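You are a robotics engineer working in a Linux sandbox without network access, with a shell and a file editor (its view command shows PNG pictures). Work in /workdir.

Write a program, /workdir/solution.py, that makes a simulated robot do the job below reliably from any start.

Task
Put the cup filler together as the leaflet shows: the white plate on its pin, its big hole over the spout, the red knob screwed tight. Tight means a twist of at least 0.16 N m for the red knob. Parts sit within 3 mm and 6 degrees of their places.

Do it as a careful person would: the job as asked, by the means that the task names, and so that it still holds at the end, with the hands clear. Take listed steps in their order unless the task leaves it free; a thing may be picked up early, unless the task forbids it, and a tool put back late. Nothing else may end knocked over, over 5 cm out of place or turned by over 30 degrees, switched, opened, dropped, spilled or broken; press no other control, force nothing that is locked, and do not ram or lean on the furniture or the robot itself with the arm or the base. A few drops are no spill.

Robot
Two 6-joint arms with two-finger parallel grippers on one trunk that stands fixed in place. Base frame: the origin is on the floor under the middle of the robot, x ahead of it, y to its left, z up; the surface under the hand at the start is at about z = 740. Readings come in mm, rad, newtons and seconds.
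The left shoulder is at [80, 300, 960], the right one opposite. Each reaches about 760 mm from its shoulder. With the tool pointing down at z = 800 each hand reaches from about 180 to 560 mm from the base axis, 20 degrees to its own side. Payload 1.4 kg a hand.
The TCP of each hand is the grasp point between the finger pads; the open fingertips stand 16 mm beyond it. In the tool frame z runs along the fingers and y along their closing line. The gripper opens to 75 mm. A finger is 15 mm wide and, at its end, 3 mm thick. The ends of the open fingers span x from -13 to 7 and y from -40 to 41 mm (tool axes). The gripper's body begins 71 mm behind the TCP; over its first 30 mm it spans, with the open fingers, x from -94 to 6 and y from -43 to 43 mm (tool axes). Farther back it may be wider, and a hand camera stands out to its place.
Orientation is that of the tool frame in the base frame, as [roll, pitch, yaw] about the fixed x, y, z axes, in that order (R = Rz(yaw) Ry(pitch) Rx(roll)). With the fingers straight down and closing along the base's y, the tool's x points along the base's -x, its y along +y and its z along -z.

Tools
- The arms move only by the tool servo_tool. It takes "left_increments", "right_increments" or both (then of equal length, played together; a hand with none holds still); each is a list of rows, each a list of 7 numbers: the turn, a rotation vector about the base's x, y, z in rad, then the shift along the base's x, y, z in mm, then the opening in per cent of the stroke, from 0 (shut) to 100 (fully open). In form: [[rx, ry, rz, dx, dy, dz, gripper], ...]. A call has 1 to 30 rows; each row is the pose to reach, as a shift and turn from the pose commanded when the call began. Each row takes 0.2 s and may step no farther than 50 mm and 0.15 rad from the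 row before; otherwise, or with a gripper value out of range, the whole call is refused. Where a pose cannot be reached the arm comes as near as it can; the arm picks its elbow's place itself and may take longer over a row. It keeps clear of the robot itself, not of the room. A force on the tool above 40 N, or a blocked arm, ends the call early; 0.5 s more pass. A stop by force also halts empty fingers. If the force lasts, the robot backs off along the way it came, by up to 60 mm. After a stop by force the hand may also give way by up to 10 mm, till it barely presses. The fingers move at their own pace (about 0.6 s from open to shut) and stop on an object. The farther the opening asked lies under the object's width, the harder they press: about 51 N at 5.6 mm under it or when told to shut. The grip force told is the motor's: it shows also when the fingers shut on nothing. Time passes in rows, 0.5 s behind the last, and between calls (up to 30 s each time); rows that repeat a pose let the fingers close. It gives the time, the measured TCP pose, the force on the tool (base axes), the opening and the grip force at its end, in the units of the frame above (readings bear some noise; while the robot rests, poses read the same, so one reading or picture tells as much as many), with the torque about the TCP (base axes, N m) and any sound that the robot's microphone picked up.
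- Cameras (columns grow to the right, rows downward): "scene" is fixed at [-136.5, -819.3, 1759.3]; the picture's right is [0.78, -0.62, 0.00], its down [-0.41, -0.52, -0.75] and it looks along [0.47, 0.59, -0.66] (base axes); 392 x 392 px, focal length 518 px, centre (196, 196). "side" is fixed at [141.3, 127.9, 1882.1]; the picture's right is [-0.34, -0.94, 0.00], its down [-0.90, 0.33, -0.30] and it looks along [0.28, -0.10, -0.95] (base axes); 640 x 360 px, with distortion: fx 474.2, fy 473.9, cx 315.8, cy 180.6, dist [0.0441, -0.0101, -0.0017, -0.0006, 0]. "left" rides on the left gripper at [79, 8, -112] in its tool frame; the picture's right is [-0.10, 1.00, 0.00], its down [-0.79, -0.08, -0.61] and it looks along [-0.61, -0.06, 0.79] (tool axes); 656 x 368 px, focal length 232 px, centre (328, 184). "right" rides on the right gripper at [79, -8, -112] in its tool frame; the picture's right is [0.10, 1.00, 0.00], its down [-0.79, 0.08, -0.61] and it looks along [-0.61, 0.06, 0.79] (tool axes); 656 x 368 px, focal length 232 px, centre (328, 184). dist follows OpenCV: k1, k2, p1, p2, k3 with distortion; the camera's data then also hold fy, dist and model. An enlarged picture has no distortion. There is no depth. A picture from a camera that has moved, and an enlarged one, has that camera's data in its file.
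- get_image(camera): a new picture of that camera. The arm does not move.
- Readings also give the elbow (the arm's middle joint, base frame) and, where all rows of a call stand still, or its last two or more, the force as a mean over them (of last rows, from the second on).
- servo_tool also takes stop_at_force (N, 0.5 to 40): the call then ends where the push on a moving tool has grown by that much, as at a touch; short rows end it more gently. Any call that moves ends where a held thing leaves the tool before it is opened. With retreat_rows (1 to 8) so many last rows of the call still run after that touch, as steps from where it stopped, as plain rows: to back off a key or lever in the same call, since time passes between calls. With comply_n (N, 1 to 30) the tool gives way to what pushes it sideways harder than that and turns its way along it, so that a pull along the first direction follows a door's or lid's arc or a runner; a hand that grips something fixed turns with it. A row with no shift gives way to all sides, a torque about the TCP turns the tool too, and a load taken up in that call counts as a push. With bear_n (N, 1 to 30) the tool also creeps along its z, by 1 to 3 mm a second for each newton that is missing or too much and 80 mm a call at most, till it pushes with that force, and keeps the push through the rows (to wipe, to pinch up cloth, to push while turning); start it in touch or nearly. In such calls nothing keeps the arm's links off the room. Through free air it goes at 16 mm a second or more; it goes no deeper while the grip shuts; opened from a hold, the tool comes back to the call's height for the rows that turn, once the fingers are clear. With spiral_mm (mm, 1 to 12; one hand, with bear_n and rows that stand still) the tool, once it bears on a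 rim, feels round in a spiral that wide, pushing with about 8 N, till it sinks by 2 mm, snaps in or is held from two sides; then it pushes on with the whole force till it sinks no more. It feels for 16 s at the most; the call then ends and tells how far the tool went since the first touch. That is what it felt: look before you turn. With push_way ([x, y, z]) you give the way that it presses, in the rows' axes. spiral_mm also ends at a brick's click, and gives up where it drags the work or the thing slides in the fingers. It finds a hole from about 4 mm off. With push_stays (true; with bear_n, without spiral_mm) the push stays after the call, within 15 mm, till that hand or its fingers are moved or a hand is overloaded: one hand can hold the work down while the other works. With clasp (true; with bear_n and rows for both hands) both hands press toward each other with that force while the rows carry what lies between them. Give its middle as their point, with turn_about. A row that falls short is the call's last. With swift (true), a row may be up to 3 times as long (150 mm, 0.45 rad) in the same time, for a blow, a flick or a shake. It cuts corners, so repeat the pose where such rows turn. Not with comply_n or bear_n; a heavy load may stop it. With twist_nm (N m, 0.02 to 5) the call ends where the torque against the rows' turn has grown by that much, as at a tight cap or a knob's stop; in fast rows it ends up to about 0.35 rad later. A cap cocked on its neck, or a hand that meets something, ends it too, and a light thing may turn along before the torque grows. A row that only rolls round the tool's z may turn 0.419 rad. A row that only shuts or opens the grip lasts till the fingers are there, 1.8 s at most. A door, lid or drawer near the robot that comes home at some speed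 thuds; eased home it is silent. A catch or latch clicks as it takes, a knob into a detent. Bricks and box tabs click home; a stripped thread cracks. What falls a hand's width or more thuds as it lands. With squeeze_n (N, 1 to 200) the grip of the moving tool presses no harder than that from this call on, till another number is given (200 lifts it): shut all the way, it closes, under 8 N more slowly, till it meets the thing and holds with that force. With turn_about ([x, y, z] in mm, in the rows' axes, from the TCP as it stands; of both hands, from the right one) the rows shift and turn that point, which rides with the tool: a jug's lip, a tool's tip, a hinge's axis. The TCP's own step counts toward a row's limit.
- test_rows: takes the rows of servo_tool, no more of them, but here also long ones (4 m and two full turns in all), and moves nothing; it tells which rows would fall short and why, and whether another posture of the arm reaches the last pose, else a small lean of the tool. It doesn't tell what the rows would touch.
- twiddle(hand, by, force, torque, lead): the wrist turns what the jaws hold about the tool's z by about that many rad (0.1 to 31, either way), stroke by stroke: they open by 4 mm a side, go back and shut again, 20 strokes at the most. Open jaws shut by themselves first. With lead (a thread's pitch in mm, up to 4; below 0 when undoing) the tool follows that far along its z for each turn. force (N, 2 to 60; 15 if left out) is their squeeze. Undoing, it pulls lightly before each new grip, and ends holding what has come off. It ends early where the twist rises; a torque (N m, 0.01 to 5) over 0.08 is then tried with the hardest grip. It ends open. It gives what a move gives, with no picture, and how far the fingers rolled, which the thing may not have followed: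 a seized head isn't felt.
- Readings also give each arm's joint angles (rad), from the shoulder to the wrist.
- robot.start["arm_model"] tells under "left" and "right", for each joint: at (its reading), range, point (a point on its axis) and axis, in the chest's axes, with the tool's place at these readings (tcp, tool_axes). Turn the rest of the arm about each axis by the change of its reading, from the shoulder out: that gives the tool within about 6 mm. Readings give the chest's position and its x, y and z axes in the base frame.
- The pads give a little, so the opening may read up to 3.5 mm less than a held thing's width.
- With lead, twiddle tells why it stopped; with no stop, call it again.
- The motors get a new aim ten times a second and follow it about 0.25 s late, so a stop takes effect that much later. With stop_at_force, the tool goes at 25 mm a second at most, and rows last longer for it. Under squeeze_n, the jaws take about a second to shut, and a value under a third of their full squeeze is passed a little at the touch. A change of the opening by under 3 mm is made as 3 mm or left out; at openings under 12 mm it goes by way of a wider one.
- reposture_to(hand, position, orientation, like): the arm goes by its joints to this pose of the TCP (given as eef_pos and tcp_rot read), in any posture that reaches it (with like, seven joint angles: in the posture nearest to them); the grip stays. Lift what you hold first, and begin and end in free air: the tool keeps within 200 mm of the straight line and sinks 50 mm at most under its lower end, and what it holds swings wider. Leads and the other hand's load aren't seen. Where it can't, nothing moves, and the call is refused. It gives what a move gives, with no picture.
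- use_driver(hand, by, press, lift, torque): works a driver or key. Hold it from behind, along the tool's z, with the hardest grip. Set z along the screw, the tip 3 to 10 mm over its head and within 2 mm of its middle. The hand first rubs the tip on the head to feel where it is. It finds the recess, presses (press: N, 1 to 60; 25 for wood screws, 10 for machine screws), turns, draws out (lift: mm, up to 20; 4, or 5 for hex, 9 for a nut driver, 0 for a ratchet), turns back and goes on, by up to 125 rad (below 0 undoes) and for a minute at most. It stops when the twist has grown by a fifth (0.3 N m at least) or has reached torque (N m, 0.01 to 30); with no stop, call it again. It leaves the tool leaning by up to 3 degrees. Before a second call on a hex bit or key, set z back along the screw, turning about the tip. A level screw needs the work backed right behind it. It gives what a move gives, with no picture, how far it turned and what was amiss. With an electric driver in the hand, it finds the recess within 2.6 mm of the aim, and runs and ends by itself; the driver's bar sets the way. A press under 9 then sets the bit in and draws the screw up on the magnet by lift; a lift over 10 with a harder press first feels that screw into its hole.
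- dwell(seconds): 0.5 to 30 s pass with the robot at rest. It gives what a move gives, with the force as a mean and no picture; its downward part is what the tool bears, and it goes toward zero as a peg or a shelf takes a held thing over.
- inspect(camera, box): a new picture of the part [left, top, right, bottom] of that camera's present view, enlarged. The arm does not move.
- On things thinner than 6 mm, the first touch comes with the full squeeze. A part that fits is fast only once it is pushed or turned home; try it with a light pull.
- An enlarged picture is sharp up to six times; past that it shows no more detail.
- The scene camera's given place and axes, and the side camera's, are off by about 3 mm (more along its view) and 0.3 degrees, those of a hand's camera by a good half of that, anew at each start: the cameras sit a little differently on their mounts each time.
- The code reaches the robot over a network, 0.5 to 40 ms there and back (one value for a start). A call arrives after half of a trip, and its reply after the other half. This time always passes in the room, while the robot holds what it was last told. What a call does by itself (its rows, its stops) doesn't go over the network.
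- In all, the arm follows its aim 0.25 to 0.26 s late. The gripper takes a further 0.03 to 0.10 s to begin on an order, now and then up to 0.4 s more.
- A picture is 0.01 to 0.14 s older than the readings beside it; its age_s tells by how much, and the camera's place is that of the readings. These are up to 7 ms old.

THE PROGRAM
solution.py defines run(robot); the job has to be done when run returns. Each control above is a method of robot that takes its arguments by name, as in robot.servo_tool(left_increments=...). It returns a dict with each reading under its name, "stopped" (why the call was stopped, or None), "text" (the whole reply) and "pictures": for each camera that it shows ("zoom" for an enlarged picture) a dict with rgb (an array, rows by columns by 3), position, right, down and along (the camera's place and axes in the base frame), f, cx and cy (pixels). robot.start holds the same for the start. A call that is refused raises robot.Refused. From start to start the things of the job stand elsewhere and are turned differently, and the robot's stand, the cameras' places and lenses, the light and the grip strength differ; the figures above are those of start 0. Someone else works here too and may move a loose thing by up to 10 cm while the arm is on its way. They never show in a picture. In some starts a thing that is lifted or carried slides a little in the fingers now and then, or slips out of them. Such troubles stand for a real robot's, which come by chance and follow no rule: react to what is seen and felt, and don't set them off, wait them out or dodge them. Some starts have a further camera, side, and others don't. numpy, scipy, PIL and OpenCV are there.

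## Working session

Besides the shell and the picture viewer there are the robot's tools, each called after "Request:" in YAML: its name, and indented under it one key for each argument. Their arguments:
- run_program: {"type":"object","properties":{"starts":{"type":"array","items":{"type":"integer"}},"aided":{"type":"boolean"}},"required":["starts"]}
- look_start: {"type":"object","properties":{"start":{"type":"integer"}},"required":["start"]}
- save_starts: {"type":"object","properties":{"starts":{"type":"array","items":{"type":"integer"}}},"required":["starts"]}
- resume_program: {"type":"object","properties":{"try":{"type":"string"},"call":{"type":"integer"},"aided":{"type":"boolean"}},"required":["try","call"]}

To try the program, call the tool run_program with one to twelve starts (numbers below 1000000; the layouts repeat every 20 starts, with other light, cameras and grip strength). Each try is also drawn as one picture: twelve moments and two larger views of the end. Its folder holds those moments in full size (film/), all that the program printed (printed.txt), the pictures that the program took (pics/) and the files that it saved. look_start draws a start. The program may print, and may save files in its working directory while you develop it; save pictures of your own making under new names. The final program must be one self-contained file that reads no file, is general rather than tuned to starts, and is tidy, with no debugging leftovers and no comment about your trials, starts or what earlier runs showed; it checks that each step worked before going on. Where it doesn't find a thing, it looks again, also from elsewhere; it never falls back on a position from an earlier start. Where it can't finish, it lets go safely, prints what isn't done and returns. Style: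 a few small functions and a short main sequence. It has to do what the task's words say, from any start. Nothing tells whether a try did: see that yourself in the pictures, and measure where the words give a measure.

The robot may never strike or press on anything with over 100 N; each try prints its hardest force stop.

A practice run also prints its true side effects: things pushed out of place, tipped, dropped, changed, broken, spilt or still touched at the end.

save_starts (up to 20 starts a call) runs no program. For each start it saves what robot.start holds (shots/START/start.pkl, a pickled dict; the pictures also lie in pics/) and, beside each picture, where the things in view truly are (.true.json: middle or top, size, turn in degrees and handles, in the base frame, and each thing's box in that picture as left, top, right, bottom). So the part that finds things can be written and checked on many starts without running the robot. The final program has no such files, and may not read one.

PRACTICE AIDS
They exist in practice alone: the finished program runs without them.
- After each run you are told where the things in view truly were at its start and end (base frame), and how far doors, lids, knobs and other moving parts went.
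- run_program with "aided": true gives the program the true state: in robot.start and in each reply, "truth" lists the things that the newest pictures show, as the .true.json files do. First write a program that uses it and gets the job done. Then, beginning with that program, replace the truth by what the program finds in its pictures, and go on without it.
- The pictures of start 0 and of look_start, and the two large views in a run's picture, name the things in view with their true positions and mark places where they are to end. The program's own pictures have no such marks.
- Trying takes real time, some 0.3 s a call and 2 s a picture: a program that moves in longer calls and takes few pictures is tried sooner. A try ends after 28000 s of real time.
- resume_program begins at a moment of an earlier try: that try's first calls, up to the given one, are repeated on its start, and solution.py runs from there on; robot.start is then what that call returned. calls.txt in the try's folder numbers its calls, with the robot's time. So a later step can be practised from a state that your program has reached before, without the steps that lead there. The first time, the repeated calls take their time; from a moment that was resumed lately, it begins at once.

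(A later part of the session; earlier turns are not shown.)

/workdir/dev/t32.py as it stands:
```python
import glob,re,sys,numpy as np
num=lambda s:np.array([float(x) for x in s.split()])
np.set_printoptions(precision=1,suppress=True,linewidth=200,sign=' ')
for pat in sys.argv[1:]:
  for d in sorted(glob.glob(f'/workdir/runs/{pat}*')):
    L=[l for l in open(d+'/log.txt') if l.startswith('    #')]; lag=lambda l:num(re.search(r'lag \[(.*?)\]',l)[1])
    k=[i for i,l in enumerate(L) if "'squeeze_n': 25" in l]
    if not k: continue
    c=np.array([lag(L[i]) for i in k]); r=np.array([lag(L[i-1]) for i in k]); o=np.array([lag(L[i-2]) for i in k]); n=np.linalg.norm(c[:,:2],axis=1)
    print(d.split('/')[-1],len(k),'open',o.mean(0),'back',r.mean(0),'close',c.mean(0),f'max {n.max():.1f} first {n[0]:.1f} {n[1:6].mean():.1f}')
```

```bash
cd /workdir && python3 dev/t32.py 029 030; grep -n "SNAP\|plan knob" runs/030_start153/log.txt; awk '/plan knob/{f=1} f' runs/030_start153/log.txt | cut -c1-210 | sed -n 1,135p
```

```text
029_start134 25 open [-0.  -0.1  0. ] back [-0.  -0.4  1. ] close [ 0.   0.4 -0.8] max 2.0 first 0.3 0.6
029_start135 25 open [-1.1  0.3  0.1] back [-0.2  0.5  0.5] close [ 0.2  0.  -0.5] max 1.9 first 0.8 0.6
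029_start136 24 open [-0.5  0.7  0.2] back [ 0.1  0.9  0.7] close [ 0.7 -1.5 -0.6] max 2.7 first 1.0 1.3
029_start137 25 open [-1.5  1.4  0.1] back [-0.6  0.9  0.9] close [ 0.7 -1.5 -0.5] max 2.9 first 1.2 1.8
029_start138 25 open [-1.6  1.1 -0.3] back [-0.2  0.8  0.8] close [ 0.9 -2.  -0.3] max 3.9 first 1.5 1.7
029_start139 25 open [-0.8  0.5 -0.2] back [-0.1  1.4  1.1] close [ 0.9 -1.6 -0.5] max 3.7 first 2.3 2.6
029_start140 25 open [-1.1  0.6 -0.5] back [-0.4  0.9  0.7] close [ 0.6 -0.8 -0.1] max 2.7 first 0.6 0.7
029_start141 24 open [-0.7  1.3 -0.1] back [-0.3  1.1  1.1] close [ 0.8 -1.2 -0.5] max 2.8 first 0.8 2.1
029_start142 25 open [-0.4  0.5  0.1] back [-0.1  1.5  0.4] close [ 1.5 -2.7 -0.1] max 4.8 first 2.0 2.5
029_start143 24 open [-1.   0.4 -0.1] back [-0.3  0.1  0.8] close [ 0.6 -1.2 -0.4] max 2.8 first 1.6 1.2
029_start144 25 open [-0.5  0.5  0.2] back [-0.3  1.2  0.7] close [ 0.6 -1.5 -0.6] max 3.1 first 0.3 1.5
029_start145 24 open [-0.7  0.8 -0.2] back [ 0.   0.7  0.9] close [ 0.8 -1.3 -0.3] max 3.1 first 1.3 1.1
030_start146 25 open [-0.1 -0.3  0.3] back [-0.1 -1.3  0.6] close [-0.4  1.5 -0.7] max 3.5 first 0.7 1.1
030_start147 25 open [-0.1 -0.1  0.4] back [-0.   0.1  0.6] close [ 0.1 -0.1 -0.8] max 1.4 first 0.3 0.4
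030_start148 25 open [-1.3  1.9 -0.3] back [ 0.1  1.3  0.9] close [ 0.8 -1.8 -0.5] max 3.4 first 0.9 2.0
030_start149 25 open [-1.9  1.2 -0.4] back [-0.4  1.8  0.8] close [ 1.4 -2.6 -0.2] max 4.0 first 2.8 3.2
030_start150 25 open [-0.3  0.4  0.2] back [-0.1  0.6  0.7] close [ 0.3 -0.7 -0.5] max 2.3 first 0.9 0.9
030_start151 25 open [-1.7  2.1 -0.5] back [-0.3  1.4  0.4] close [ 1.4 -2.5 -0.1] max 4.5 first 2.1 3.0
030_start152 25 open [-1.3  1.4  0.2] back [-0.3  0.8  0.1] close [ 1.2 -2.5 -0.1] max 4.0 first 1.9 2.1
030_start153 36 open [ 0.1  0.8 -0.1] back [-2.8  2.8  0.1] close [ 2.2 -3.7  0.2] max 23.9 first 2.2 3.0
030_start31337 25 open [-1.   1.3  0.1] back [-0.6  0.5  0.8] close [ 0.7 -1.1 -0.5] max 2.7 first 0.3 1.1
030_start5002 25 open [-0.7  0.8 -0. ] back [-0.8  1.9  0.6] close [ 1.2 -2.3 -0.4] max 4.1 first 1.1 2.5
030_start7013 25 open [-1.7  1.  -0.2] back [-0.5  1.5  0.5] close [ 1.2 -2.1 -0.2] max 3.9 first 1.6 2.6
030_start90210 25 open [-0.3  0.3  0.1] back [-0.4 -0.   0.7] close [ 0.3 -0.2 -0.6] max 1.7 first 1.5 0.9
18:SNAP 24 24
50:SNAP 85 85
80:SNAP 141 141
124:SNAP 230 230
158:SNAP 294 294
182:SNAP 335 335
209:SNAP 371 371
239:SNAP 427 427
267:SNAP 476 476
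270:plan knob seat [318.4 191.7 740. ] tilt 0 cost 57 left w 30 take h-53 l35 place h15 l35 [524.3  36.8 888.9] tilt 0 3.6s 4 tests
448:SNAP 704 704
479:SNAP 761 761
plan knob seat [318.4 191.7 740. ] tilt 0 cost 57 left w 30 take h-53 l35 place h15 l35 [524.3  36.8 888.9] tilt 0 3.6s 4 tests
    #483 l n12 by w[-14.7 -20.7 -32. ] d[  15.9  -92.4 -172.1] at [316. 196. 813.] lag [0.1 0.7 1.6] F[-0.5, 0.7, 1.2] M[-0.03, -0.01, 0.0] gap 48.6 el 2.63   
  relook v086 True 0.82/238 part w[-0.   0.  -2.3] d[-0.5 -0.7 -0. ] arm w[ 0.  -0.1  0. ] d[ 0.  -0.   0.7]
    #486 l n5 by w[-0.2  0.  -2.7] d[ -0.5  -1.4 -29.2] at [315. 194. 783.] lag [-0.8 -0.1 -1.3] F[0.4, 0.1, 1.6] M[0.02, 0.02, 0.02] gap 48.6 el 2.66   
  relook v087 True 0.83/218 part w[0.  0.  0.3] d[ 0.4  1.4 -0. ] arm w[ 0. -0. -0.] d[ 0.  -0.   0.1]
    #489 l n5 by w[ 0.2 -0.1  0.2] d[  1.1   1.4 -22.2] at [316. 196. 761.] lag [ 0.3  0.4 -0. ] F[0.6, -0.7, 1.2] M[0.06, 0.03, 0.03] gap 48.6 el 2.68   
  relook v088 True 0.82/210 part w[ 0.   0.  -0.1] d[-0.3 -0.2 -0. ] arm w[-0. -0. -0.] d[-0.   0.   0.1]
    #492 l n3 by w[0. 0. 0.] d[0. 0. 0.] at [316. 196. 761.] lag [ 0.2 -0.1  0.1] F[-0.2, -0.6, 0.1] M[0.01, -0.04, 0.01] gap 30.6 el 2.68   
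    #493 l n5 by w[-0. -0. -0.] d[ 0.1  0.1 24.8] at [316. 196. 786.] lag [-0.3  0.   0.3] F[0.2, -0.7, -1.8] M[-0.02, -0.02, 0.01] gap 30.6 el 2.65   
    #494 l n26 by w[ 0.6  1.3 70.1] d[ 204.1 -161.1  151.6] at [520.  37. 937.] lag [-0.7  0.5 -1.2] F[1.6, -1.3, 0.7] M[-0.01, 0.06, -0.02] gap 30.6 el 0.94   
    #495 r n19 by w[ 23.4 -27.1  45.2] d[149.1 194.6  53.1] at [ 454. -102. 1027.] lag [ 0.4  0.  -0. ] F[-1.6, -1.3, -1.2] M[-0.02, 0.01, -0.01] gap 54.9 el 1.46   
  watch v089 m0.74/199 cams ['0.88', '0.74'] OFF w[ -0.3   0.6 -15.9] d[-1.   3.7 26.1] | arm w[-0.   0.   0.1] d[ 1.   1.5 -0.9] slip w[-0.3  0.2 -0.9] d[-1.1  1.8  0.4] obs 2.0 1.6s
    #500 l n4 by w[ 0.4 -0.6  0.9] d[ 0.8 -4.  -9.3] at [521.  33. 928.] lag [-0.1 -1.5  1.3] F[-3.0, 2.8, -1.2] M[0.0, -0.01, -0.01] gap 30.6 el 0.95   
  watch v090 m0.77/187 cams ['0.89', '0.74'] OFF w[  0.4  -0.3 -14.9] d[ 0.5 -0.9 18.9] | arm w[-0.  -0.1  0.1] d[0.4 0.5 0.7] slip w[0.2 0.1 0.2] d[ 0.   0.1 -0. ] obs 0.4 1.5s
    #505 l n3 by w[-0.2  0.2 -0.1] d[-0.3  0.6 -1.1] at [522.  35. 926.] lag [ 0.5  1.1 -1.3] F[2.4, -2.3, -0.1] M[0.04, 0.0, 0.01] gap 30.6 el 0.96   
  watch v091 m0.72/198 cams ['0.89', '0.74'] OFF w[  0.1   0.2 -14.9] d[-1.1 -1.8 15.7] | arm w[ 0.   0.  -0.4] d[-1.6 -2.4 -0.7] slip w[-0.   0.   0.3] d[-0.1 -0.   0. ] obs 0.3 1.5s
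    #510 l n3 by w[-0.  -0.1 -0.1] d[0.6 1.1 0.7] at [521.  34. 926.] lag [ 0.3  0.1 -0.4] F[-0.5, 0.4, -0.6] M[0.04, -0.02, 0.01] gap 30.6 el 0.97   
  watch v092 m0.74/190 cams ['0.88', '0.74'] OFF w[  0.   -0.  -15.4] d[-0.1 -0.5 16.3] | arm w[-0.  -0.   0.2] d[0.  0.1 0.3] slip w[ 0.1 -0.  -0.6] d[ 0.  0. -0.] obs 0.2 1.5s
    #515 l n6 by w[-0.   0.   0.4] d[ 0.1  0.5 -9.4] at [521.  34. 917.] lag [-0.7 -0.4  0.8] F[0.2, -0.8, 0.8] M[0.04, 0.08, 0.01] gap 30.6 el 1.01   
  watch v093 m0.76/189 cams ['0.88', '0.75'] OFF w[ -0.2  -0.  -15.1] d[-0.5 -0.3  7.9] | arm w[ 0.  -0.  -0.1] d[0.2 0.2 0.1] slip w[-0.1  0.   0.2] d[-0.  -0.1  0. ] obs 0.2 1.5s
    #520 l n18 by w[ -0.8  -1.7 -90. ] d[4.1 9.7 1.3] at [523.  41. 917.] lag [ 1.1  0.2 -0. ] F[-4.6, 0.7, -2.2] M[-0.08, -0.11, 0.03] gap 30.6 el 1.01 {'twist_nm': 0.28}  
  watch v094 m0.77/234 cams ['0.90', '0.75'] OFF w[  0.1   0.2 -14.3] d[0.  0.1 7.3] | arm w[0.3 0.1 0.2] d[-0.9 -0.7 -0.4] slip w[-0.2  0.1 -0. ] d[1.  0.7 0.2] obs 0.7 1.4s
    #525 l n3 by w[0. 0. 0.] d[0. 0. 0.] at [522.  40. 917.] lag [ 0.   0.  -0.2] F[-0.9, 0.7, 0.0] M[0.0, 0.01, 0.0] gap 42.6 el 1.01   
    #526 l n17 by w[ 0.5  1.9 88.4] d[-5.1 -8.2 -1. ] at [521.  36. 919.] lag [0.7 0.2 1.4] F[-3.1, 2.5, -1.1] M[0.03, 0.0, -0.02] gap 42.6 el 1.04   
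    #527 l n3 by w[0. 0. 0.] d[0. 0. 0.] at [522.  34. 918.] lag [ 0.5 -2.1 -0.4] F[-0.9, 0.8, -0.6] M[0.03, 0.03, -0.04] gap 30.9 el 1.05 {'squeeze_n': 25}  
    #528 l n18 by w[ -0.7  -2.1 -89.9] d[3.1 9.8 1.4] at [523.  39. 918.] lag [ 1.7 -0.9  0.1] F[-2.6, 0.1, 0.0] M[-0.13, 0.25, 0.05] gap 30.9 el 1.02 {'twist_nm': 0.28}  
    #529 l n3 by w[0. 0. 0.] d[0. 0. 0.] at [522.  41. 918.] lag [-1.   1.9 -0.3] F[-1.6, -0.4, -0.6] M[-0.04, -0.01, 0.05] gap 42.0 el 1.02   
    #530 l n17 by w[ 1.2  2.9 89.7] d[-5.  -8.9 -2.5] at [519.  36. 918.] lag [-1.   0.8  0.8] F[-2.8, 2.8, -2.3] M[0.0, 0.01, -0.05] gap 42.0 el 1.05   
    #531 l n3 by w[0. 0. 0.] d[0. 0. 0.] at [520.  34. 918.] lag [ 0.6 -2.8  0.1] F[3.0, -1.4, 1.8] M[-0.09, 0.06, 0.01] gap 30.9 el 1.04 {'squeeze_n': 25}  
    #532 l n18 by w[ -0.7  -2.1 -89.9] d[ 4.7 11.5  1.3] at [523.  41. 918.] lag [1.4 0.2 0.2] F[-3.0, -0.1, -2.2] M[-0.07, 0.09, 0.08] gap 30.9 el 1.02 {'twist_nm': 0.28}  
    #533 l n3 by w[0. 0. 0.] d[0. 0. 0.] at [520.  43. 917.] lag [-2.9  1.4 -0.7] F[-2.9, 0.7, -0.9] M[-0.04, -0.01, -0.02] gap 41.7 el 1.02   
    #534 l n17 by w[ 0.6  2.1 90.4] d[ -2.8 -11.1  -2. ] at [521.  36. 917.] lag [0.6 0.6 1. ] F[-2.2, 3.5, -0.4] M[0.02, 0.02, -0.02] gap 41.7 el 1.04   
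    #535 l n3 by w[0. 0. 0.] d[0. 0. 0.] at [522.  34. 917.] lag [ 1.  -2.1 -0.8] F[2.1, -2.2, 1.6] M[-0.01, 0.1, -0.01] gap 30.9 el 1.04 {'squeeze_n': 25}  
    #536 l n18 by w[ -0.7  -2.1 -89.9] d[3.2 9.  1.3] at [523.  39. 917.] lag [ 1.5 -0.2  0.2] F[2.5, -2.3, -0.4] M[-0.04, 0.32, 0.04] gap 30.6 el 1.01 {'twist_nm': 0.28}  
    #537 l n3 by w[0. 0. 0.] d[0. 0. 0.] at [522.  40. 916.] lag [-1.7  0.9 -0.9] F[3.3, -0.5, 0.2] M[-0.06, -0.03, 0.03] gap 41.7 el 1.01   
    #538 l n17 by w[ 0.8  2.3 89.4] d[-4.6 -8.2 -1.1] at [519.  37. 917.] lag [-1.6  1.7  0.6] F[-2.9, 2.2, -1.0] M[0.0, -0.01, -0.06] gap 41.7 el 1.06   
    #539 l n3 by w[0. 0. 0.] d[0. 0. 0.] at [521.  34. 917.] lag [ 2.  -2.9  0.1] F[3.9, -3.1, 1.0] M[-0.01, 0.07, 0.01] gap 30.6 el 1.05 {'squeeze_n': 25}  
    #540 l n18 by w[ -0.7  -2.1 -89.9] d[4.7 9.9 1.3] at [523.  41. 917.] lag [ 0.8  0.3 -0.1] F[-1.9, 0.1, 0.3] M[-0.11, 0.19, 0.08] gap 30.6 el 1.00 {'twist_nm': 0.28}  
    #541 l n3 by w[0. 0. 0.] d[0. 0. 0.] at [521.  42. 917.] lag [-1.8  1.  -0.1] F[2.2, -0.9, 1.3] M[-0.08, -0.01, 0.01] gap 41.7 el 1.01   
    #542 l n17 by w[ 0.7  2.1 89.9] d[ -4.1 -10.   -2.2] at [520.  37. 916.] lag [-0.6  1.7 -0. ] F[-2.1, 2.4, -0.9] M[0.01, -0.02, -0.01] gap 41.7 el 1.06   
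    #543 l n3 by w[0. 0. 0.] d[0. 0. 0.] at [521.  35. 916.] lag [ 1.7 -2.6  0.6] F[2.9, -3.1, 2.0] M[0.14, 0.09, 0.04] gap 30.6 el 1.05 {'squeeze_n': 25}  
    #544 l n18 by w[ -0.7  -2.1 -89.9] d[4.3 8.9 1.3] at [523.  40. 916.] lag [ 0.5  0.2 -0. ] F[0.8, -0.4, -0.3] M[0.04, 0.28, 0.04] gap 30.6 el 1.00 {'twist_nm': 0.28}  
    #545 l n3 by w[0. 0. 0.] d[0. 0. 0.] at [521.  41. 915.] lag [-2.4  1.3 -0.9] F[-0.7, 0.3, -0.7] M[-0.03, 0.02, 0.04] gap 42.6 el 1.00   
    #546 l n17 by w[ 0.8  1.8 90. ] d[-3.5 -9.5 -1.3] at [521.  37. 916.] lag [0.4 1.1 0.3] F[-2.4, 2.9, -0.2] M[-0.01, -0.01, -0.01] gap 42.6 el 1.03   
    #547 l n3 by w[0. 0. 0.] d[0. 0. 0.] at [522.  34. 915.] lag [ 1.5 -2.7 -0.4] F[-3.4, 1.8, 1.2] M[-0.09, -0.13, 0.03] gap 30.6 el 1.03 {'squeeze_n': 25}  
    #548 l n18 by w[ -0.7  -2.1 -89.9] d[2.7 8.8 1.3] at [524.  39. 915.] lag [2.  0.1 0.1] F[-3.4, -0.3, 0.8] M[-0.06, -0.1, 0.08] gap 30.6 el 1.00 {'twist_nm': 0.28}  
  watch v095 m0.74/239 cams ['0.91', '0.75'] OFF w[  0.    0.1 -19.6] d[0.  0.  5.5] | arm w[-0.1 -0.  -0.2] d[-0.7 -1.3 -0.2] slip w[ 0.2  0.1 -3.1] d[0.7 1.4 0.2] obs 0.7 1.5s
    #553 l n3 by w[0. 0. 0.] d[0. 0. 0.] at [519.  40. 916.] lag [-3.7  2.5  0.3] F[-2.1, 0.6, -0.6] M[0.0, 0.01, 0.04] gap 41.4 el 1.03   
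    #554 l n17 by w[ 0.4  2.1 90.4] d[-2.4 -8.9 -1.8] at [520.  36. 915.] lag [0.1 0.5 0.2] F[-3.5, 2.8, -1.6] M[-0.02, 0.01, -0.05] gap 41.4 el 1.05   
    #555 l n3 by w[0. 0. 0.] d[0. 0. 0.] at [521.  33. 916.] lag [ 0.8 -3.2  0.4] F[1.9, -1.4, 1.7] M[-0.04, 0.0, -0.01] gap 30.3 el 1.03 {'squeeze_n': 25}  
    #556 l n18 by w[ -0.7  -1.9 -89.9] d[ 2.8 11.3  1.4] at [523.  38. 916.] lag [ 2.  -1.6 -0.3] F[-2.9, -2.0, 1.0] M[-0.06, 0.12, 0.05] gap 30.0 el 1.02 {'twist_nm': 0.28}  
    #557 l n3 by w[0. 0. 0.] d[0. 0. 0.] at [521.  40. 914.] lag [-1.9  1.8 -1.6] F[2.1, -1.6, -0.1] M[-0.05, -0.03, 0.01] gap 42.0 el 1.02   
    #558 l n17 by w[ 0.9  2.1 90. ] d[-3.8 -8.8 -0.4] at [520.  38. 916.] lag [-0.8  2.   1.6] F[-2.6, 1.4, -0.5] M[-0.04, 0.04, -0.01] gap 42.0 el 1.04   
    #559 l n3 by w[0. 0. 0.] d[0. 0. 0.] at [521.  34. 916.] lag [ 1.1 -3.6  0. ] F[-3.1, 2.0, 0.3] M[-0.09, -0.05, 0.0] gap 29.7 el 1.04 {'squeeze_n': 25}  
    #560 l n18 by w[ -0.7  -1.9 -89.9] d[ 4.6 10.8  1.4] at [522.  40. 916.] lag [ 0.4 -0.5 -0.2] F[-3.0, -1.1, 0.4] M[-0.03, 0.06, 0.05] gap 29.1 el 1.01 {'twist_nm': 0.28}  
    #561 l n3 by w[0. 0. 0.] d[0. 0. 0.] at [522.  43. 915.] lag [-0.5  2.6 -0.8] F[2.1, -0.5, 0.8] M[-0.07, -0.01, 0.03] gap 42.3 el 1.01   
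    #562 l n17 by w[ 0.8  2.1 89.8] d[ -4.8 -11.3  -2.3] at [520.  38. 916.] lag [-0.5  2.   1.2] F[-2.5, 2.3, -1.9] M[-0.01, 0.03, -0.02] gap 42.3 el 1.04   
    #563 l n3 by w[0. 0. 0.] d[0. 0. 0.] at [520.  34. 915.] lag [ 0.5 -3.6 -0.2] F[-2.1, 2.2, 0.1] M[-0.19, -0.09, -0.04] gap 29.1 el 1.04 {'squeeze_n': 25}  
    #564 l n18 by w[ -0.7  -1.9 -89.9] d[ 4.9 11.1  1.4] at [523.  40. 915.] lag [ 0.7 -0.7 -0.2] F[-5.5, -1.2, -0.4] M[0.02, 0.2, 0.05] gap 29.1 el 1.00 {'twist_nm': 0.28}  
    #565 l n3 by w[0. 0. 0.] d[0. 0. 0.] at [523.  40. 916.] lag [ 0.5 -0.1  0.3] F[-2.4, 0.8, -0.5] M[0.03, 0.01, -0.02] gap 42.0 el 1.01   
    #566 l n17 by w[ 1.2  2.4 89.6] d[-6.1 -8.7 -2.8] at [518.  39. 914.] lag [-2.5  2.9 -0.4] F[-3.4, 2.4, 0.2] M[-0.06, 0.0, -0.02] gap 42.0 el 1.04   
    #567 l n3 by w[0. 0. 0.] d[0. 0. 0.] at [520.  35. 913.] lag [ 1.8 -3.9 -0.4] F[-0.5, -1.6, 0.5] M[0.11, -0.01, 0.06] gap 29.1 el 1.04 {'squeeze_n': 25}  
    #568 l n18 by w[ -0.7  -1.9 -89.9] d[ 6.2 11.1  1.3] at [522.  42. 913.] lag [-0.   0.3  0.1] F[-3.3, -3.2, -0.9] M[0.08, 0.19, 0.07] gap 29.1 el 0.99 {'twist_nm': 0.28}  
    #569 l n3 by w[0. 0. 0.] d[0. 0. 0.] at [522.  45. 914.] lag [-0.6  3.5  0.6] F[-1.9, -0.3, -0.7] M[-0.06, -0.02, 0.04] gap 42.0 el 0.98   
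    #570 l n17 by w[ 0.   0.9 90.2] d[ -4.9 -13.9  -1.5] at [520.  37. 915.] lag [-0.8  1.7  0.6] F[-2.7, 2.8, -1.0] M[-0.03, 0.0, -0.01] gap 42.0 el 1.06   
    #571 l n3 by w[0. 0. 0.] d[0. 0. 0.] at [521.  34. 914.] lag [ 1.9 -3.  -0.1] F[2.5, -1.4, 0.7] M[0.03, -0.02, -0.04] gap 29.1 el 1.05 {'squeeze_n': 25}  
    #572 l n18 by w[ -0.7  -1.9 -89.9] d[4.  9.7 1.4] at [522.  39. 915.] lag [ 0.4 -1.  -0. ] F[-1.8, -1.3, -0.5] M[-0.11, 0.15, 0.04] gap 29.1 el 1.04 {'twist_nm': 0.28}  
    #573 l n3 by w[0. 0. 0.] d[0. 0. 0.] at [520.  41. 913.] lag [-2.   2.5 -1.7] F[2.1, -1.4, 0.5] M[-0.07, 0.01, 0.0] gap 42.0 el 1.04   
    #574 l n17 by w[ 0.6  2.2 89.8] d[-3.5 -9.9 -0.5] at [519.  38. 915.] lag [-0.9  2.1  1.7] F[-1.8, 2.0, -0.6] M[-0.01, 0.02, -0.01] gap 42.0 el 1.06   
    #575 l n3 by w[0. 0. 0.] d[0. 0. 0.] at [521.  34. 915.] lag [ 1.6 -4.2 -0.4] F[-1.9, 2.0, 0.5] M[-0.18, -0.08, -0.06] gap 29.1 el 1.04 {'squeeze_n': 25}  
    #576 l n18 by w[ -0.7  -1.9 -89.9] d[ 3.7 10.9  1.4] at [523.  39. 915.] lag [ 1.4 -1.2 -0.1] F[-2.6, -0.9, 0.2] M[-0.19, 0.02, 0.07] gap 28.8 el 1.01 {'twist_nm': 0.28}  
  watch v096 m0.74/235 cams ['0.91', '0.76'] OFF w[ 0.1  0.3 17. ] d[0.  0.1 3.5] | arm w[-0.1  0.2 -0.2] d[-0.  -0.2  0.1] slip w[ 0.2  0.1 -8.8] d[ 0.1  0.3 -0.1] obs 0.5 1.5s
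    #581 l n3 by w[0. 0. 0.] d[0. 0. 0.] at [521.  42. 914.] lag [-2.1  3.4 -1.2] F[0.6, -0.8, -0.4] M[-0.05, -0.02, -0.03] gap 42.0 el 1.02   
    #582 l n17 by w[ 0.6  1.6 90.2] d[ -3.7 -10.9  -1.9] at [520.  37. 914.] lag [-0.8  1.7  0.6] F[5.0, -4.0, 0.9] M[0.09, 0.0, -0.01] gap 42.0 el 1.05   
    #583 l n3 by w[0. 0. 0.] d[0. 0. 0.] at [521.  33. 914.] lag [ 1.4 -3.9  0.6] F[-2.2, 1.8, 0.6] M[-0.09, -0.03, -0.04] gap 29.1 el 1.05 {'squeeze_n': 25}  
    #584 l n18 by w[ -0.4  -1.7 -89.9] d[ 3.6 11.2  1.4] at [523.  39. 915.] lag [ 1.4 -1.5  0.1] F[-2.3, -1.5, -5.3] M[-0.1, 0.21, 0.03] gap 29.1 el 1.02 {'twist_nm': 0.28}  
    #585 l n3 by w[0. 0. 0.] d[0. 0. 0.] at [523.  39. 914.] lag [ 0.3 -0.1 -0.2] F[-2.6, -0.1, -1.2] M[0.02, 0.02, 0.0] gap 42.0 el 1.02   
    #586 l n17 by w[ 1.1  2.6 89.9] d[-5.9 -7.4 -2.8] at [517.  39. 913.] lag [-3.9  3.2  0.5] F[-3.5, 2.5, -1.2] M[-0.05, -0.01, -0.06] gap 42.0 el 1.06   
    #587 l n3 by w[0. 0. 0.] d[0. 0. 0.] at [518.  34. 913.] lag [ 1.7 -4.9 -0.6] F[-2.4, -0.7, 0.2] M[0.0, 0.01, -0.08] gap 29.1 el 1.07 {'squeeze_n': 25}  
    #588 l n18 by w[ -0.4  -1.7 -89.9] d[ 7.  13.4  1.3] at [522.  43. 913.] lag [ 0.5  0.2 -0.2] F[-3.7, -3.6, -0.8] M[-0.06, 0.17, 0.07] gap 28.8 el 1.03 {'twist_nm': 0.28}  
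    #589 l n3 by w[0. 0. 0.] d[0. 0. 0.] at [522.  42. 912.] lag [-0.4 -1.2 -0.5] F[-1.0, 0.5, -1.0] M[-0.06, 0.0, 0.0] gap 42.0 el 1.02   
    #590 l n17 by w[ 1.   2.  90.2] d[ -4.9 -10.7  -0.8] at [511.  38. 910.] lag [-9.2  2.3 -2.5] F[-5.4, 0.0, -1.6] M[0.0, 0.1, -0.1] gap 42.0 el 1.05   
    #591 l n3 by w[0. 0. 0.] d[0. 0. 0.] at [517.  33. 912.] lag [ 5.3 -4.5  1.9] F[-3.9, 0.1, 0.9] M[-0.09, -0.02, -0.05] gap 30.3 el 1.03 {'squeeze_n': 25}  
    #592 l n18 by w[ -0.4  -1.8 -89.9] d[ 8.2 15.5  1.2] at [521.  47. 912.] lag [0.1 2.7 0.2] F[2.5, -5.3, -0.3] M[0.0, 0.01, 0.01] gap 29.4 el 1.01 {'twist_nm': 0.28}  
    #593 l n3 by w[0. 0. 0.] d[0. 0. 0.] at [521.  46. 912.] lag [-0.5 -1.6  0.2] F[-2.9, 0.6, -1.9] M[-0.03, 0.02, 0.02] gap 42.3 el 1.01   
    #594 l n17 by w[ 1.2  1.4 90.8] d[ -3.9 -14.4  -1.3] at [523.  41. 912.] lag [2.4 4.8 0.4] F[-4.4, 1.3, -1.6] M[-0.04, 0.04, -0.02] gap 42.6 el 0.97   
    #595 l n3 by w[0. 0. 0.] d[0. 0. 0.] at [525.  36. 913.] lag [ 2.2 -4.3  0.4] F[-3.1, 1.7, 0.2] M[-0.07, -0.04, -0.02] gap 30.9 el 0.99 {'squeeze_n': 25}  
    #596 l n18 by w[ -0.4  -1.7 -89.9] d[2.4 4.5 1.3] at [524.  36. 913.] lag [0.1 0.  0.1] F[-4.2, -2.0, 0.6] M[-0.14, -0.06, 0.06] gap 30.6 el 1.01 {'twist_nm': 0.28}  
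    #597 l n3 by w[0. 0. 0.] d[0. 0. 0.] at [524.  35. 914.] lag [-0.4 -1.3  0.4] F[-2.7, 0.0, 0.2] M[-0.04, 0.01, 0.04] gap 41.7 el 1.01   
    #598 l n17 by w[ 0.3  2.3 89.5] d[-6.7 -3.7 -2.9] at [516.  39. 910.] lag [-4.1  3.  -1.7] F[-0.8, -2.1, 0.6] M[0.0, 0.09, -0.1] gap 41.7 el 1.01   
    #599 l n3 by w[0. 0. 0.] d[0. 0. 0.] at [519.  35. 910.] lag [ 3.  -3.4  0.4] F[-1.8, -3.5, -0.7] M[0.26, 0.02, -0.02] gap 31.2 el 1.03 {'squeeze_n': 25}  
    #600 l n18 by w[ -0.4  -1.7 -89.9] d[ 7.3 10.9  1.2] at [523.  43. 910.] lag [-0.2  1.4 -0.4] F[-3.1, -4.0, -0.4] M[0.01, 0.09, 0.02] gap 31.2 el 1.00 {'twist_nm': 0.28}  
    #601 l n3 by w[0. 0. 0.] d[0. 0. 0.] at [522.  42. 910.] lag [-0.8 -1.4  0. ] F[-2.2, 0.3, -1.6] M[-0.04, -0.04, -0.02] gap 42.3 el 1.00   
    #602 l n17 by w[ 0.8  1.  89.9] d[ -5.2 -10.5   0.2] at [519.  40. 911.] lag [-1.5  4.3 -0.8] F[-3.6, 0.2, -1.1] M[-0.05, 0.05, -0.1] gap 42.3 el 1.01   
    #603 l n3 by w[0. 0. 0.] d[0. 0. 0.] at [521.  36. 912.] lag [ 2.5 -4.5  0.9] F[3.7, -5.3, 0.6] M[0.23, 0.2, -0.05] gap 30.9 el 1.01 {'squeeze_n': 25}  
    #604 l n18 by w[ -0.4  -1.7 -89.9] d[5.3 8.7 1.3] at [523.  42. 911.] lag [-0.5  1.9 -0.5] F[1.0, -4.9, -2.6] M[-0.12, 0.33, 0.04] gap 30.0 el 1.05 {'twist_nm': 0.28}  
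  watch v097 m0.75/235 cams ['0.88', '0.74'] OFF w[ 0.1  0.2 10.6] d[0.1 0.2 2.7] | arm w[-0.2  0.2 -0.2] d[-0.6 -1.3 -0.3] slip w[ 0.3  0.  -6.6] d[0.8 1.6 1.4] obs 0.2 1.6s
    #609 l n3 by w[0. 0. 0.] d[0. 0. 0.] at [522.  39. 912.] lag [-0.2 -1.2  0.6] F[-1.9, 0.1, -0.7] M[-0.06, 0.01, -0.02] gap 41.7 el 1.04   
    #610 l n17 by w[-0.1  2.  90. ] d[-5.1 -8.3 -0.5] at [518.  38. 912.] lag [-2.4  2.7 -0.5] F[-1.4, -0.1, 0.0] M[-0.03, 0.09, -0.06] gap 42.0 el 1.02   
    #611 l n3 by w[0. 0. 0.] d[0. 0. 0.] at [521.  35. 912.] lag [ 3.1 -3.4  0.7] F[3.1, -5.4, 0.2] M[0.21, 0.18, 0.0] gap 31.2 el 1.02 {'squeeze_n': 25}  
    #612 l n18 by w[ -0.2  -1.4 -89.9] d[5.3 9.8 1.3] at [523.  40. 913.] lag [-0.1 -0.2  0.1] F[-2.0, -4.6, -1.6] M[0.03, 0.18, -0.04] gap 30.9 el 1.01 {'twist_nm': 0.28}  
    #613 l n3 by w[0. 0. 0.] d[0. 0. 0.] at [522.  38. 912.] lag [-0.4 -1.3 -0.4] F[2.9, -1.1, 0.8] M[-0.01, -0.01, 0.0] gap 42.0 el 1.01   
    #614 l n17 by w[ 1.   1.9 90.3] d[-5.5 -7.6 -1.5] at [517.  39. 910.] lag [-3.2  3.4 -1.4] F[1.7, -4.5, 0.4] M[-0.02, 0.07, -0.12] gap 42.3 el 0.99   
    #615 l n3 by w[0. 0. 0.] d[0. 0. 0.] at [522.  35. 912.] lag [ 4.8 -3.9  1.3] F[0.2, -4.6, 1.0] M[0.1, -0.03, -0.08] gap 29.1 el 0.99 {'squeeze_n': 25}  
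    #616 l n18 by w[ -0.2  -1.4 -89.9] d[4.7 8.7 1.3] at [523.  39. 912.] lag [-0.3  0.3  0.4] F[-2.3, -5.4, -1.7] M[-0.16, 0.21, 0.07] gap 29.1 el 1.02 {'twist_nm': 0.28}  
    #617 l n3 by w[0. 0. 0.] d[0. 0. 0.] at [523.  38. 913.] lag [ 0.  -1.1  0.6] F[-0.4, 0.2, 1.2] M[-0.01, 0.04, -0.02] gap 42.0 el 1.02   
    #618 l n17 by w[ 0.3  1.8 89.7] d[-6.  -7.4 -2.5] at [512.  39. 908.] lag [-9.   3.1 -2.8] F[-4.4, -1.8, -1.5] M[-0.02, 0.07, -0.13] gap 42.3 el 1.00   
    #619 l n3 by w[0. 0. 0.] d[0. 0. 0.] at [517.  34. 910.] lag [ 5.2 -4.4  1.3] F[2.5, -6.7, 0.6] M[0.26, 0.18, -0.06] gap 29.7 el 1.02 {'squeeze_n': 25}  
    #620 l n18 by w[ -0.2  -1.5 -89.9] d[ 9.3 14.8  1.2] at [522.  46. 910.] lag [-0.1  1.6  0.1] F[4.4, -7.9, 0.3] M[0.0, 0.13, 0.02] gap 29.1 el 1.00 {'twist_nm': 0.28}  
    #621 l n3 by w[0. 0. 0.] d[0. 0. 0.] at [522.  44. 910.] lag [-0.5 -1.6  0.1] F[-3.0, -0.2, -0.2] M[-0.04, -0.01, 0.0] gap 42.3 el 1.00   ["left hand out of reach, approached as far as the arm can: row 1 (r
    #622 l n17 by w[ 1.1  0.9 90.7] d[ -4.9 -13.5  -0.2] at [496.  53. 909.] lag [-24.7  17.4  -2.1] F[-12.5, 2.2, 8.1] M[-0.18, -0.21, -0.18] gap 42.0 el 1.09   
    #623 l n3 by w[0. 0. 0.] d[0. 0. 0.] at [520.  53. 911.] lag [23.9 -0.5  1.7] F[-2.4, 1.3, 0.6] M[0.0, 0.04, -0.02] gap 0.0 el 1.09 {'squeeze_n': 25}  
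    #624 l n18 by w[ -0.1  -1.4 -90. ] d[24.4 -6.3  1.5] at [544.  39. 913.] lag [ 3.9 -2.2  2. ] F[-3.6, 0.2, -0.5] M[0.01, 0.0, 0.0] gap 0.0 el 0.79 {'twist_nm': 0.28}  
    #625 l n3 by w[0. 0. 0.] d[0. 0. 0.] at [558.  42. 916.] lag [14.4  2.9  2.7] F[-0.3, 1.7, -2.0] M[-0.01, -0.07, 0.01] gap 41.7 el 0.78   
    #626 l n17 by w[-4.   3.7 89.4] d[-41.9 -11.3  -6.1] at [526.  63. 918.] lag [ 5.6 27.   5.6] F[4.2, 12.7, -0.9] M[0.0, -0.08, 0.17] gap 41.4 el 1.24   
    #627 l n3 by w[0. 0. 0.] d[0. 0. 0.] at [514.  46. 914.] lag [-12.4 -17.1  -3.5] F[-2.4, 5.5, 1.6] M[0.04, -0.1, 0.05] gap 0.0 el 1.23 {'squeeze_n': 25}  
    #628 l n18 by w[ -0.2  -1.5 -89.9] d[23.2  6.8  1.7] at [534.  45. 907.] lag [ 1.1 -2.1 -6.1] F[-2.1, 5.5, -0.3] M[0.03, -0.06, 0.03] gap 0.0 el 0.83 {'twist_nm': 0.28}  
    #629 l n3 by w[0. 0. 0.] d[0. 0. 0.] at [553.  50. 909.] lag [18.7  5.1  1.9] F[3.2, 6.2, -1.4] M[0.04, -0.02, 0.01] gap 41.1 el 0.83   
    #630 l n17 by w[-4.1  1.4 88.4] d[-36.2 -19.7   0. ] at [493.  23. 909.] lag [-27.9 -13.1  -1.7] F[-3.9, 3.7, -0.3] M[0.05, -0.03, 0.0] gap 42.0 el 1.39   
    #631 l n3 by w[0. 0. 0.] d[0. 0. 0.] at [494.  20. 909.] lag [ 1.5 -2.2  0.2] F[0.1, -0.1, 0.2] M[0.02, 0.0, 0.02] gap 0.0 el 1.38 {'squeeze_n': 25}  
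    #632 l n18 by w[ -0.2  -1.5 -89.8] d[17.6 51.2  1.6] at [508.  67. 910.] lag [ 0.2 -0.2  0.3] F[-3.9, 1.5, -1.2] M[-0.01, -0.01, -0.02] gap 0.0 el 1.01 {'twist_nm': 0.28}  
  watch v098 m0.49/268 cams ['0.89', '0.72'] OFF w[ 0.9 -0.3  3.8] d[-0.4  1.7  2.4] | arm w[ 0.4 -0.3  0.4] d[1.  1.8 1. ] slip w[ 0.5  0.  -5.6] d[-1.7 -0.4  0.6] obs 0.3 2.1s
    #637 l n3 by w[0. 0. 0.] d[0. 0. 0.] at [509.  69. 910.] lag [-0.5  0.2 -1. ] F[1.1, -0.8, -0.1] M[0.02, -0.04, -0.02] gap 41.7 el 1.01   
    #638 l n17 by w[ 8.3 -0.6 90.9] d[  8.1 -37.8   0.8] at [521.  36. 913.] lag [0.5 0.  1.3] F[-3.2, 2.9, -0.4] M[-0.06, -0.01, -0.02] gap 41.7 el 1.05   
    #639 l n3 by w[0. 0. 0.] d[0. 0. 0.] at [522.  35. 914.] lag [ 1.6 -1.   0.1] F[-0.9, 1.3, 0.5] M[0.0, -0.05, 0.0] gap 29.7 el 1.05 {'squeeze_n': 25}  
    #640 l n18 by w[ -0.7  -2.  -89.9] d[3.5 8.9 1.5] at [522.  38. 913.] lag [ 0.  -0.6 -0.6] F[-6.0, 1.5, -4.3] M[-0.12, 0.12, 0.07] gap 29.1 el 1.03 {'twist_nm': 0.28}  
    #641 l n3 by w[0. 0. 0.] d[0. 0. 0.] at [522.  38. 913.] lag [-0.1 -0.3  0.1] F[0.8, -1.2, -0.1] M[0.0, -0.02, -0.03] gap 42.0 el 1.03   
    #642 l n17 by w[ 0.7  2.6 89.6] d[-5.5 -7.  -2.7] at [518.  37. 913.] lag [-2.1  1.7  0.8] F[0.7, 0.6, 0.5] M[-0.03, 0.01, -0.02] gap 42.0 el 1.09   
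    #643 l n3 by w[0. 0. 0.] d[0. 0. 0.] at [521.  35. 912.] lag [ 2.2 -2.6 -0.4] F[-2.1, 1.8, 0.1] M[-0.08, -0.07, -0.02] gap 29.1 el 1.07 {'squeeze_n': 25}  
    #644 l n18 by w[ -0.7  -2.  -89.9] d[ 5.6 10.7  1.4] at [522.  40. 912.] lag [-0.1 -0.2 -0. ] F[-2.1, -1.0, -0.3] M[-0.15, 0.02, 0.01] gap 29.1 el 1.00 {'twist_nm': 0.28}  
    #645 l n3 by w[0. 0. 0.] d[0. 0. 0.] at [522.  41. 912.] lag [-0.4  0.8  0.3] F[2.6, -1.2, -0.3] M[-0.02, -0.05, 0.04] gap 42.0 el 1.00   
    #646 l n17 by w[ 0.8  1.8 90.3] d[ -5.2 -10.4  -2.4] at [519.  38. 911.] lag [-1.5  1.9  0. ] F[-3.2, 2.3, -0.3] M[-0.03, 0.0, -0.03] gap 42.0 el 1.08   
    #647 l n3 by w[0. 0. 0.] d[0. 0. 0.] at [521.  35. 912.] lag [ 1.9 -2.7  0.2] F[-3.0, 1.3, -1.3] M[-0.08, -0.13, -0.03] gap 29.1 el 1.07 {'squeeze_n': 25}  
    #648 l n18 by w[ -0.7  -2.  -89.9] d[ 5.4 10.3  1.5] at [523.  40. 911.] lag [ 0.1 -0.4 -0.3] F[-2.5, -0.6, -2.0] M[-0.17, 0.19, 0.02] gap 28.8 el 1.02 {'twist_nm': 0.28}  
    #649 l n3 by w[0. 0. 0.] d[0. 0. 0.] at [522.  41. 912.] lag [-0.9  0.8  0.2] F[2.9, -1.0, 0.4] M[-0.06, -0.04, 0.02] gap 42.0 el 1.03   
```

```bash
cd /workdir && cat src/c_models.py src/f_scene.py | head -215
```

```text
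# The machine's frame: origin on the table under the shaft, x from the spout's ring to the posts.
ARM = 48.0
QUARTERS = [(1, 0), (0, 1), (0, -1), (-1, 0)]
MACHINE = Shape(
    [solid(0, 6.5, 0, x=-4.6, hx=79.5, hy=117.6),
     solid(6.5, 102, 3, x=22.8, hx=35.8, hy=46.9, rims=''),
     solid(102, 103.7, 3, 2.2, x=22.8, hx=35.8, hy=46.9, rims='t'),
     solid(102, 105, 0, x=22.8, hx=34, hy=45, rims=''),
     solid(105, 145.4, 0, hx=6, hy=6),
     solid(145.4, 148.8, 1.6, 0, hx=4.4, hy=4.4, rims='t'),
     solid(148.8, 160.8, 3.9, rims=''),
     solid(160.8, 161.8, 3.9, 2.95, rims='t'),
     solid(105, 109.1, 2.95, x=20, y=-24),
     solid(109.1, 110.7, 2.95, 1.5, x=20, y=-24, rims='t'),
     solid(59, 66, 24, x=-ARM),
     solid(59, 66, 17.1, x=-ARM, hole=1),
     solid(59, 66, 0, x=-19, hx=8, hy=8, rims='')]
    + [s for y in (-100, 100) for s in (solid(6.5, 138.9, 7.95, x=ARM, y=y, rims='t'),
                                        solid(138.9, 161, 5, x=ARM, y=y, rims=''),
                                        solid(161, 164.9, 5, 3, x=ARM, y=y, rims='t'))], 4)
SPOUT = Shape([solid(0, 1.5, 14.4, 15.9, rims=''), solid(1.5, 20.3, 15.9, rims='b'),
               solid(20.3, 31.9, 21.1, 25, rims='b'), solid(31.9, 57, 25, rims='t'),
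               solid(31.9, 57, 21.8, hole=1, rims='t'), solid(20.3, 31.9, 13, 21.8, hole=1, rims=''),
               solid(0, 20.3, 13, hole=1, rims='b')])
PLATE = Shape([solid(0, 6, 76), solid(6, 22, 16), solid(0, 22, 9.3, hole=1),
               solid(0, 6, 17.9, x=-ARM, hole=1), solid(0, 6, 3.5, x=20, y=-24, hole=1)])
WHEEL = Shape([solid(0, 6, 76), solid(6, 21.2, 15, rims='b'), solid(21.2, 21.9, 15, 14.4, rims='t'),
               solid(0, 21.9, 0, hx=6.3, hy=6.3, hole=1)]
              + [solid(0, 6, 20.2, x=ARM * x, y=ARM * y, hole=1) for x, y in QUARTERS])
CUP = Shape([solid(0, 1.6, 17.6, 19.2, rims=''), solid(1.6, 21, 19.2, rims='b'), solid(21, 37, 22.7),
             solid(0, 37, 15.8, hole=1)])
KNOB = Shape([solid(0, 0.85, 14.4, 15.3, lobes=0.62, rims=''), solid(0.85, 18.8, 15.3, lobes=0.62),
              solid(18.8, 20, 15.3, 14.2, lobes=0.62, rims='t'), solid(0, 20, 4.05, hole=1)], 2.5)
BRIDGE = Shape([solid(14.1, 24, 28), solid(14.1, 24, 11, hy=100), solid(14.1, 24, 21.1, hole=1)]
               + [s for y in (-100, 100) for s in (solid(0, 14.1, 11, y=y, rims='b'), solid(0, 24, 5.5, y=y, hole=1))])
HOPPER = Shape([solid(0, 1.5, 18.5, 20, rims=''), solid(1.5, 12, 20, rims='b'), solid(12, 17.5, 26.2),
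                solid(17.5, 62, 21.7, 48.4, rims=''), solid(62, 92, 48.4, rims='t'),
                solid(62, 92, 45.2, hole=3, rims='t'),
                solid(17.5, 62, 18.7, 45.2, hole=1, rims=''), solid(0, 17.5, 17, hole=1, rims='b')])
TABLE, BASE = 740.0, 6.5

# A finger in the tool frame: z, x of its front edge, thickness. Its back edge lies at x = 7.5.
FINGER = np.array([(15, -3, 3), (8, -10, 5), (0, -18, 7.5), (-10, -28, 10.5), (-20, -38, 14), (-35, -56, 20),
                   (-55, -95, 29)])
PINCH = np.array([2.0, 0, 10])


def gripper(gap):
    """Corner points, in the tool frame, of the two fingers, the slide and the motor."""
    fingers = [[(x, side * (gap / 2 + y), z) for z, front, thick in FINGER
                for x, y in ((7.5, 0), (7.5, thick), (front / 2, thick), (front, 0), (front, min(thick, 5)))]
               for side in (1, -1)]
    slide = [(x, y, z) for x in (6, -44, -94) for y in (-45, 0, 45) for z in (-57, -85)]
    motor = [(30 * np.cos(a) - 43, 30 * np.sin(a), z) for a in np.arange(8) * np.pi / 4 for z in (-85, -140, -190)]
    return [np.array(points, float) for points in (*fingers, slide, motor)]


@lru_cache(64)
def gripper_skin(gap):
    """Points spread over the gripper and its camera, in the tool frame."""
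    z = np.r_[15:-20:-3.5, -20:-56:-7]
    front, thick = (np.interp(-z, -FINGER[:, 0], FINGER[:, k]) for k in (1, 2))
    fingers = [np.c_[7.5 + (front - 7.5) * t, side * (gap / 2 + out * thick * min(1, 2.3 - 2 * t)), z]
               for t in np.linspace(0, 1, 6) for out in (0, 1) for side in (1, -1)]
    slide, camera = np.mgrid[-94:7:11, -45:46:10, -85:-56:28], np.mgrid[70:101:15, -20:21:10, -135:-104:15]
    bracket = np.mgrid[0:70:10, 0:1, -118:-117]
    return np.vstack(fingers + [block.reshape(3, -1).T for block in (slide, camera, bracket)] + gripper(gap)[3:])


class Kind:
    """A kind of part. period: the turn after which it looks the same (0: any). colour: a test on r, g, b
    relative to the table's. holds: over which width, and at which spot (ahead, aside, up), the fingers can
    pinch it. gates: the heights over its seat at which it meets a guide. tilts: how it may lie after a fall."""

    def __init__(self, name, shape, count, period, colour, holds, gates, tilts):
        self.name, self.shape, self.count, self.period, self.colour = name, shape, count, period * DEG, colour
        self.holds, self.gates, self.size = holds, gates, norm(shape.P[:, :2], axis=1).max()
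        self.fallen = [shape.resting(tilt * DEG) for tilt in tilts]
        self.propped = [at(yaw=way * DEG) @ shape.resting(tilt * DEG) @ at(yaw=-way * DEG)
                        for tilt in (7, 15) for way in ((0,) if tilts else range(0, 360, 60))]

    def rested(self, T):
        """How a part comes to rest that is let go on the table at T."""
        middle = apply(T, self.shape.height / 2 * UP)
        return T if stands(T) else at(*middle[:2], TABLE, np.arctan2(T[1, 2], T[0, 2])) @ self.fallen[0]


def orange(r, g, b):
    return (r > 1.2 * g) & (g > 1.35 * b)


def grey(r, g, b):
    return (b > 1.06 * r) & (b < 1.7 * r) & (g > 0.35)


def blue(r, g, b):
    return (b > 2 * r) & (b > 1.4 * g)


def red(r, g, b):
    return (r > 1.6 * g) & (g < 1.35 * b)


def black(r, g, b):
    return (r < 0.62) & (b < 0.8) & (b < 1.8 * r)


def teal(r, g, b):
    return (g > 1.32 * r) & (b > g) & (b < 1.35 * g) & (g > 0.15)


KINDS = SPOUT_KIND, PLATE_KIND, WHEEL_KIND, CUP_KIND, KNOB_KIND, BRIDGE_KIND, HOPPER_KIND = (
    Kind('spout', SPOUT, 1, 0, orange, [(50, (0, 0, 44))], [20.3], [73, 180]),
    Kind('plate', PLATE, 1, 360, grey, [(32, (0, 0, 16))], [56.8, 43.8, 5.7], []),
    Kind('wheel', WHEEL, 1, 90, grey, [(30, (0, 0, 16))], [34.8, 21.8], []),
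    Kind('cup', CUP, 4, 0, blue, [(45.4, (0, 0, 30))], [21], [79, 180]),
    Kind('knob', KNOB, 1, 45, red, [(30, (0, 0, 11.5))], [12.9], [90]),
    Kind('bridge', BRIDGE, 1, 180, black, [(56, (0, 0, 20))], [26], []),
    Kind('hopper', HOPPER, 1, 0, grey, [(6.5, (11, 45.3, 80)), (6.5, (11, -45.3, 80)), (52.4, (0, 0, 14))], [12],
         [66, 180]))
# ---------------------------------------------------------------- finding things

GRID = np.mgrid[180:860:5, -640:640:5, TABLE:TABLE + 1].reshape(3, -1).T
STANDING, LYING = doubt(0.05, 10, 8, 0.1), doubt(5, 10, 8, 1.5)


class Part(Body):
    """A part. While it is in the fingers: held is its pose in the tool frame and width the gap that it fills."""

    def __init__(self, kind, T):
        super().__init__(kind.shape, T)
        self.kind, self.held, self.width, self.source = kind, None, None, None
        self.unsure(self.play())

    def play(self):
        return STANDING if tilt_of(self.T) < 1.5 * DEG else LYING

    def unsure(self, doubt):
        round_in_plan = not self.kind.period and abs(self.T[2, 2]) > 0.95
        self.doubt = doubt * (1, 1, 1e-3 if round_in_plan else 1, 1, 1, 1)


def floor(machine):
    """Points spread over the table and the machine's base."""
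    return GRID + np.outer(MACHINE.distance(apply(inv(machine.T), GRID + UP)) < 0, BASE * UP)


def facing(places, eye):
    """Upright frames at the places whose x axes point away from the eye."""
    T = np.tile(np.eye(4), (len(places), 1, 1))
    ahead = unit((places - eye) * (1, 1, 0))
    T[:, :3, 0], T[:, :3, 1], T[:, :3, 3] = ahead, np.cross(UP, ahead), places
    return T


def spot_machine(shot):
    """The machine as it stands before the shot's camera, found from the largest teal patch."""
    view = shot.views[0]
    mask = teal(*table_colours(view, shot.T)) & view.free
    count, _, stats, middles = cv2.connectedComponentsWithStats(mask.astype(np.uint8))
    if count < 2 or stats[1:, 4].max() < 150:
        return None
    patch = 1 + stats[1:, 4].argmax()
    ray = shot.T[:3, :3] @ np.r_[(middles[patch] - view.centre) / view.f, 1]
    for area in (11000, 8000, 14000):
        way = ray * view.f * np.sqrt(area * norm(ray) / stats[patch, 4])
        machine = Body(MACHINE, at(*(shot.T[:3, 3] + way - (20, 0, 60))), doubt(7, 8, 12, 12))
        if locate_body(shot, machine, count=50000, along=0.1 * way) > 0.5:
            return machine
    return None


def table_colours(view, camera):
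    """The picture's r, g and b relative to the table's."""
    Q = apply(inv(camera), GRID[::7])
    index = view.index(view.pixels(Q))
    shown = view.free[index] & (Q[:, 2] > 50) & (GRID[::7, 0] > 280) & (GRID[::7, 0] < 700)
    return np.moveaxis(view.smooth / np.median(view.smooth[index][shown], axis=0), 2, 0)


def spot_parts(shot, kind, rest, places, others):
    """Parts of this kind that the shot seems to show, resting in this way at some of the places."""
    view, back = shot.views[0], inv(shot.T)
    mask = cv2.dilate((kind.colour(*table_colours(view, shot.T)) & view.free).astype(np.uint8), np.ones((3, 3)))
    near = cv2.dilate(mask, np.ones((25, 25))) & view.free
    Q = apply(back, places + kind.shape.height / 2 * UP)
    places = places[(near[view.index(view.pixels(Q))] > 0) & (Q[:, 2] > 50) & (norm(Q, axis=1) < 650)]
    frames = back @ facing(places, shot.T[:3, 3])
    period = kind.period if abs(rest[2, 2]) > 0.999 else 2 * np.pi
    poses, support, found = [], [], []
    for yaw in np.arange(0, max(period, 0.01), 6.5 / min(kind.size, 111 if kind is BRIDGE_KIND else 40)):
        T = at(yaw=yaw) @ rest
        eye = apply(inv(T), (-300, 0, 280))
        P, D = kind.shape.edges(eye)
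        shown = ~kind.shape.hides(P, eye)
        P, D = thinned(P[shown], D[shown], 80)
        upper, T = P[np.argsort(-P @ T[2, :3], kind='stable')[:48:4]], frames @ T
        T = T[mask[view.index(view.pixels(placed(T, upper)))].mean(1) > 0.45]
        poses.append(T), support.append(view.support(T, P, D, 4))
    poses, support = np.concatenate(poses), np.concatenate(support)
    while len(poses) and support.max() > 0.06 and len(found) < kind.count + 2:
        part = Part(kind, shot.T @ poses[support.argmax()])
        apart = norm(poses[:, :3, 3] - poses[support.argmax(), :3, 3], axis=1) > 20
        poses, support = poses[apart], support[apart]
        best_of(part, [part.T], shot, [part], others, (5, 3, 2, 1.6))
        found.append(part)
    return found
```

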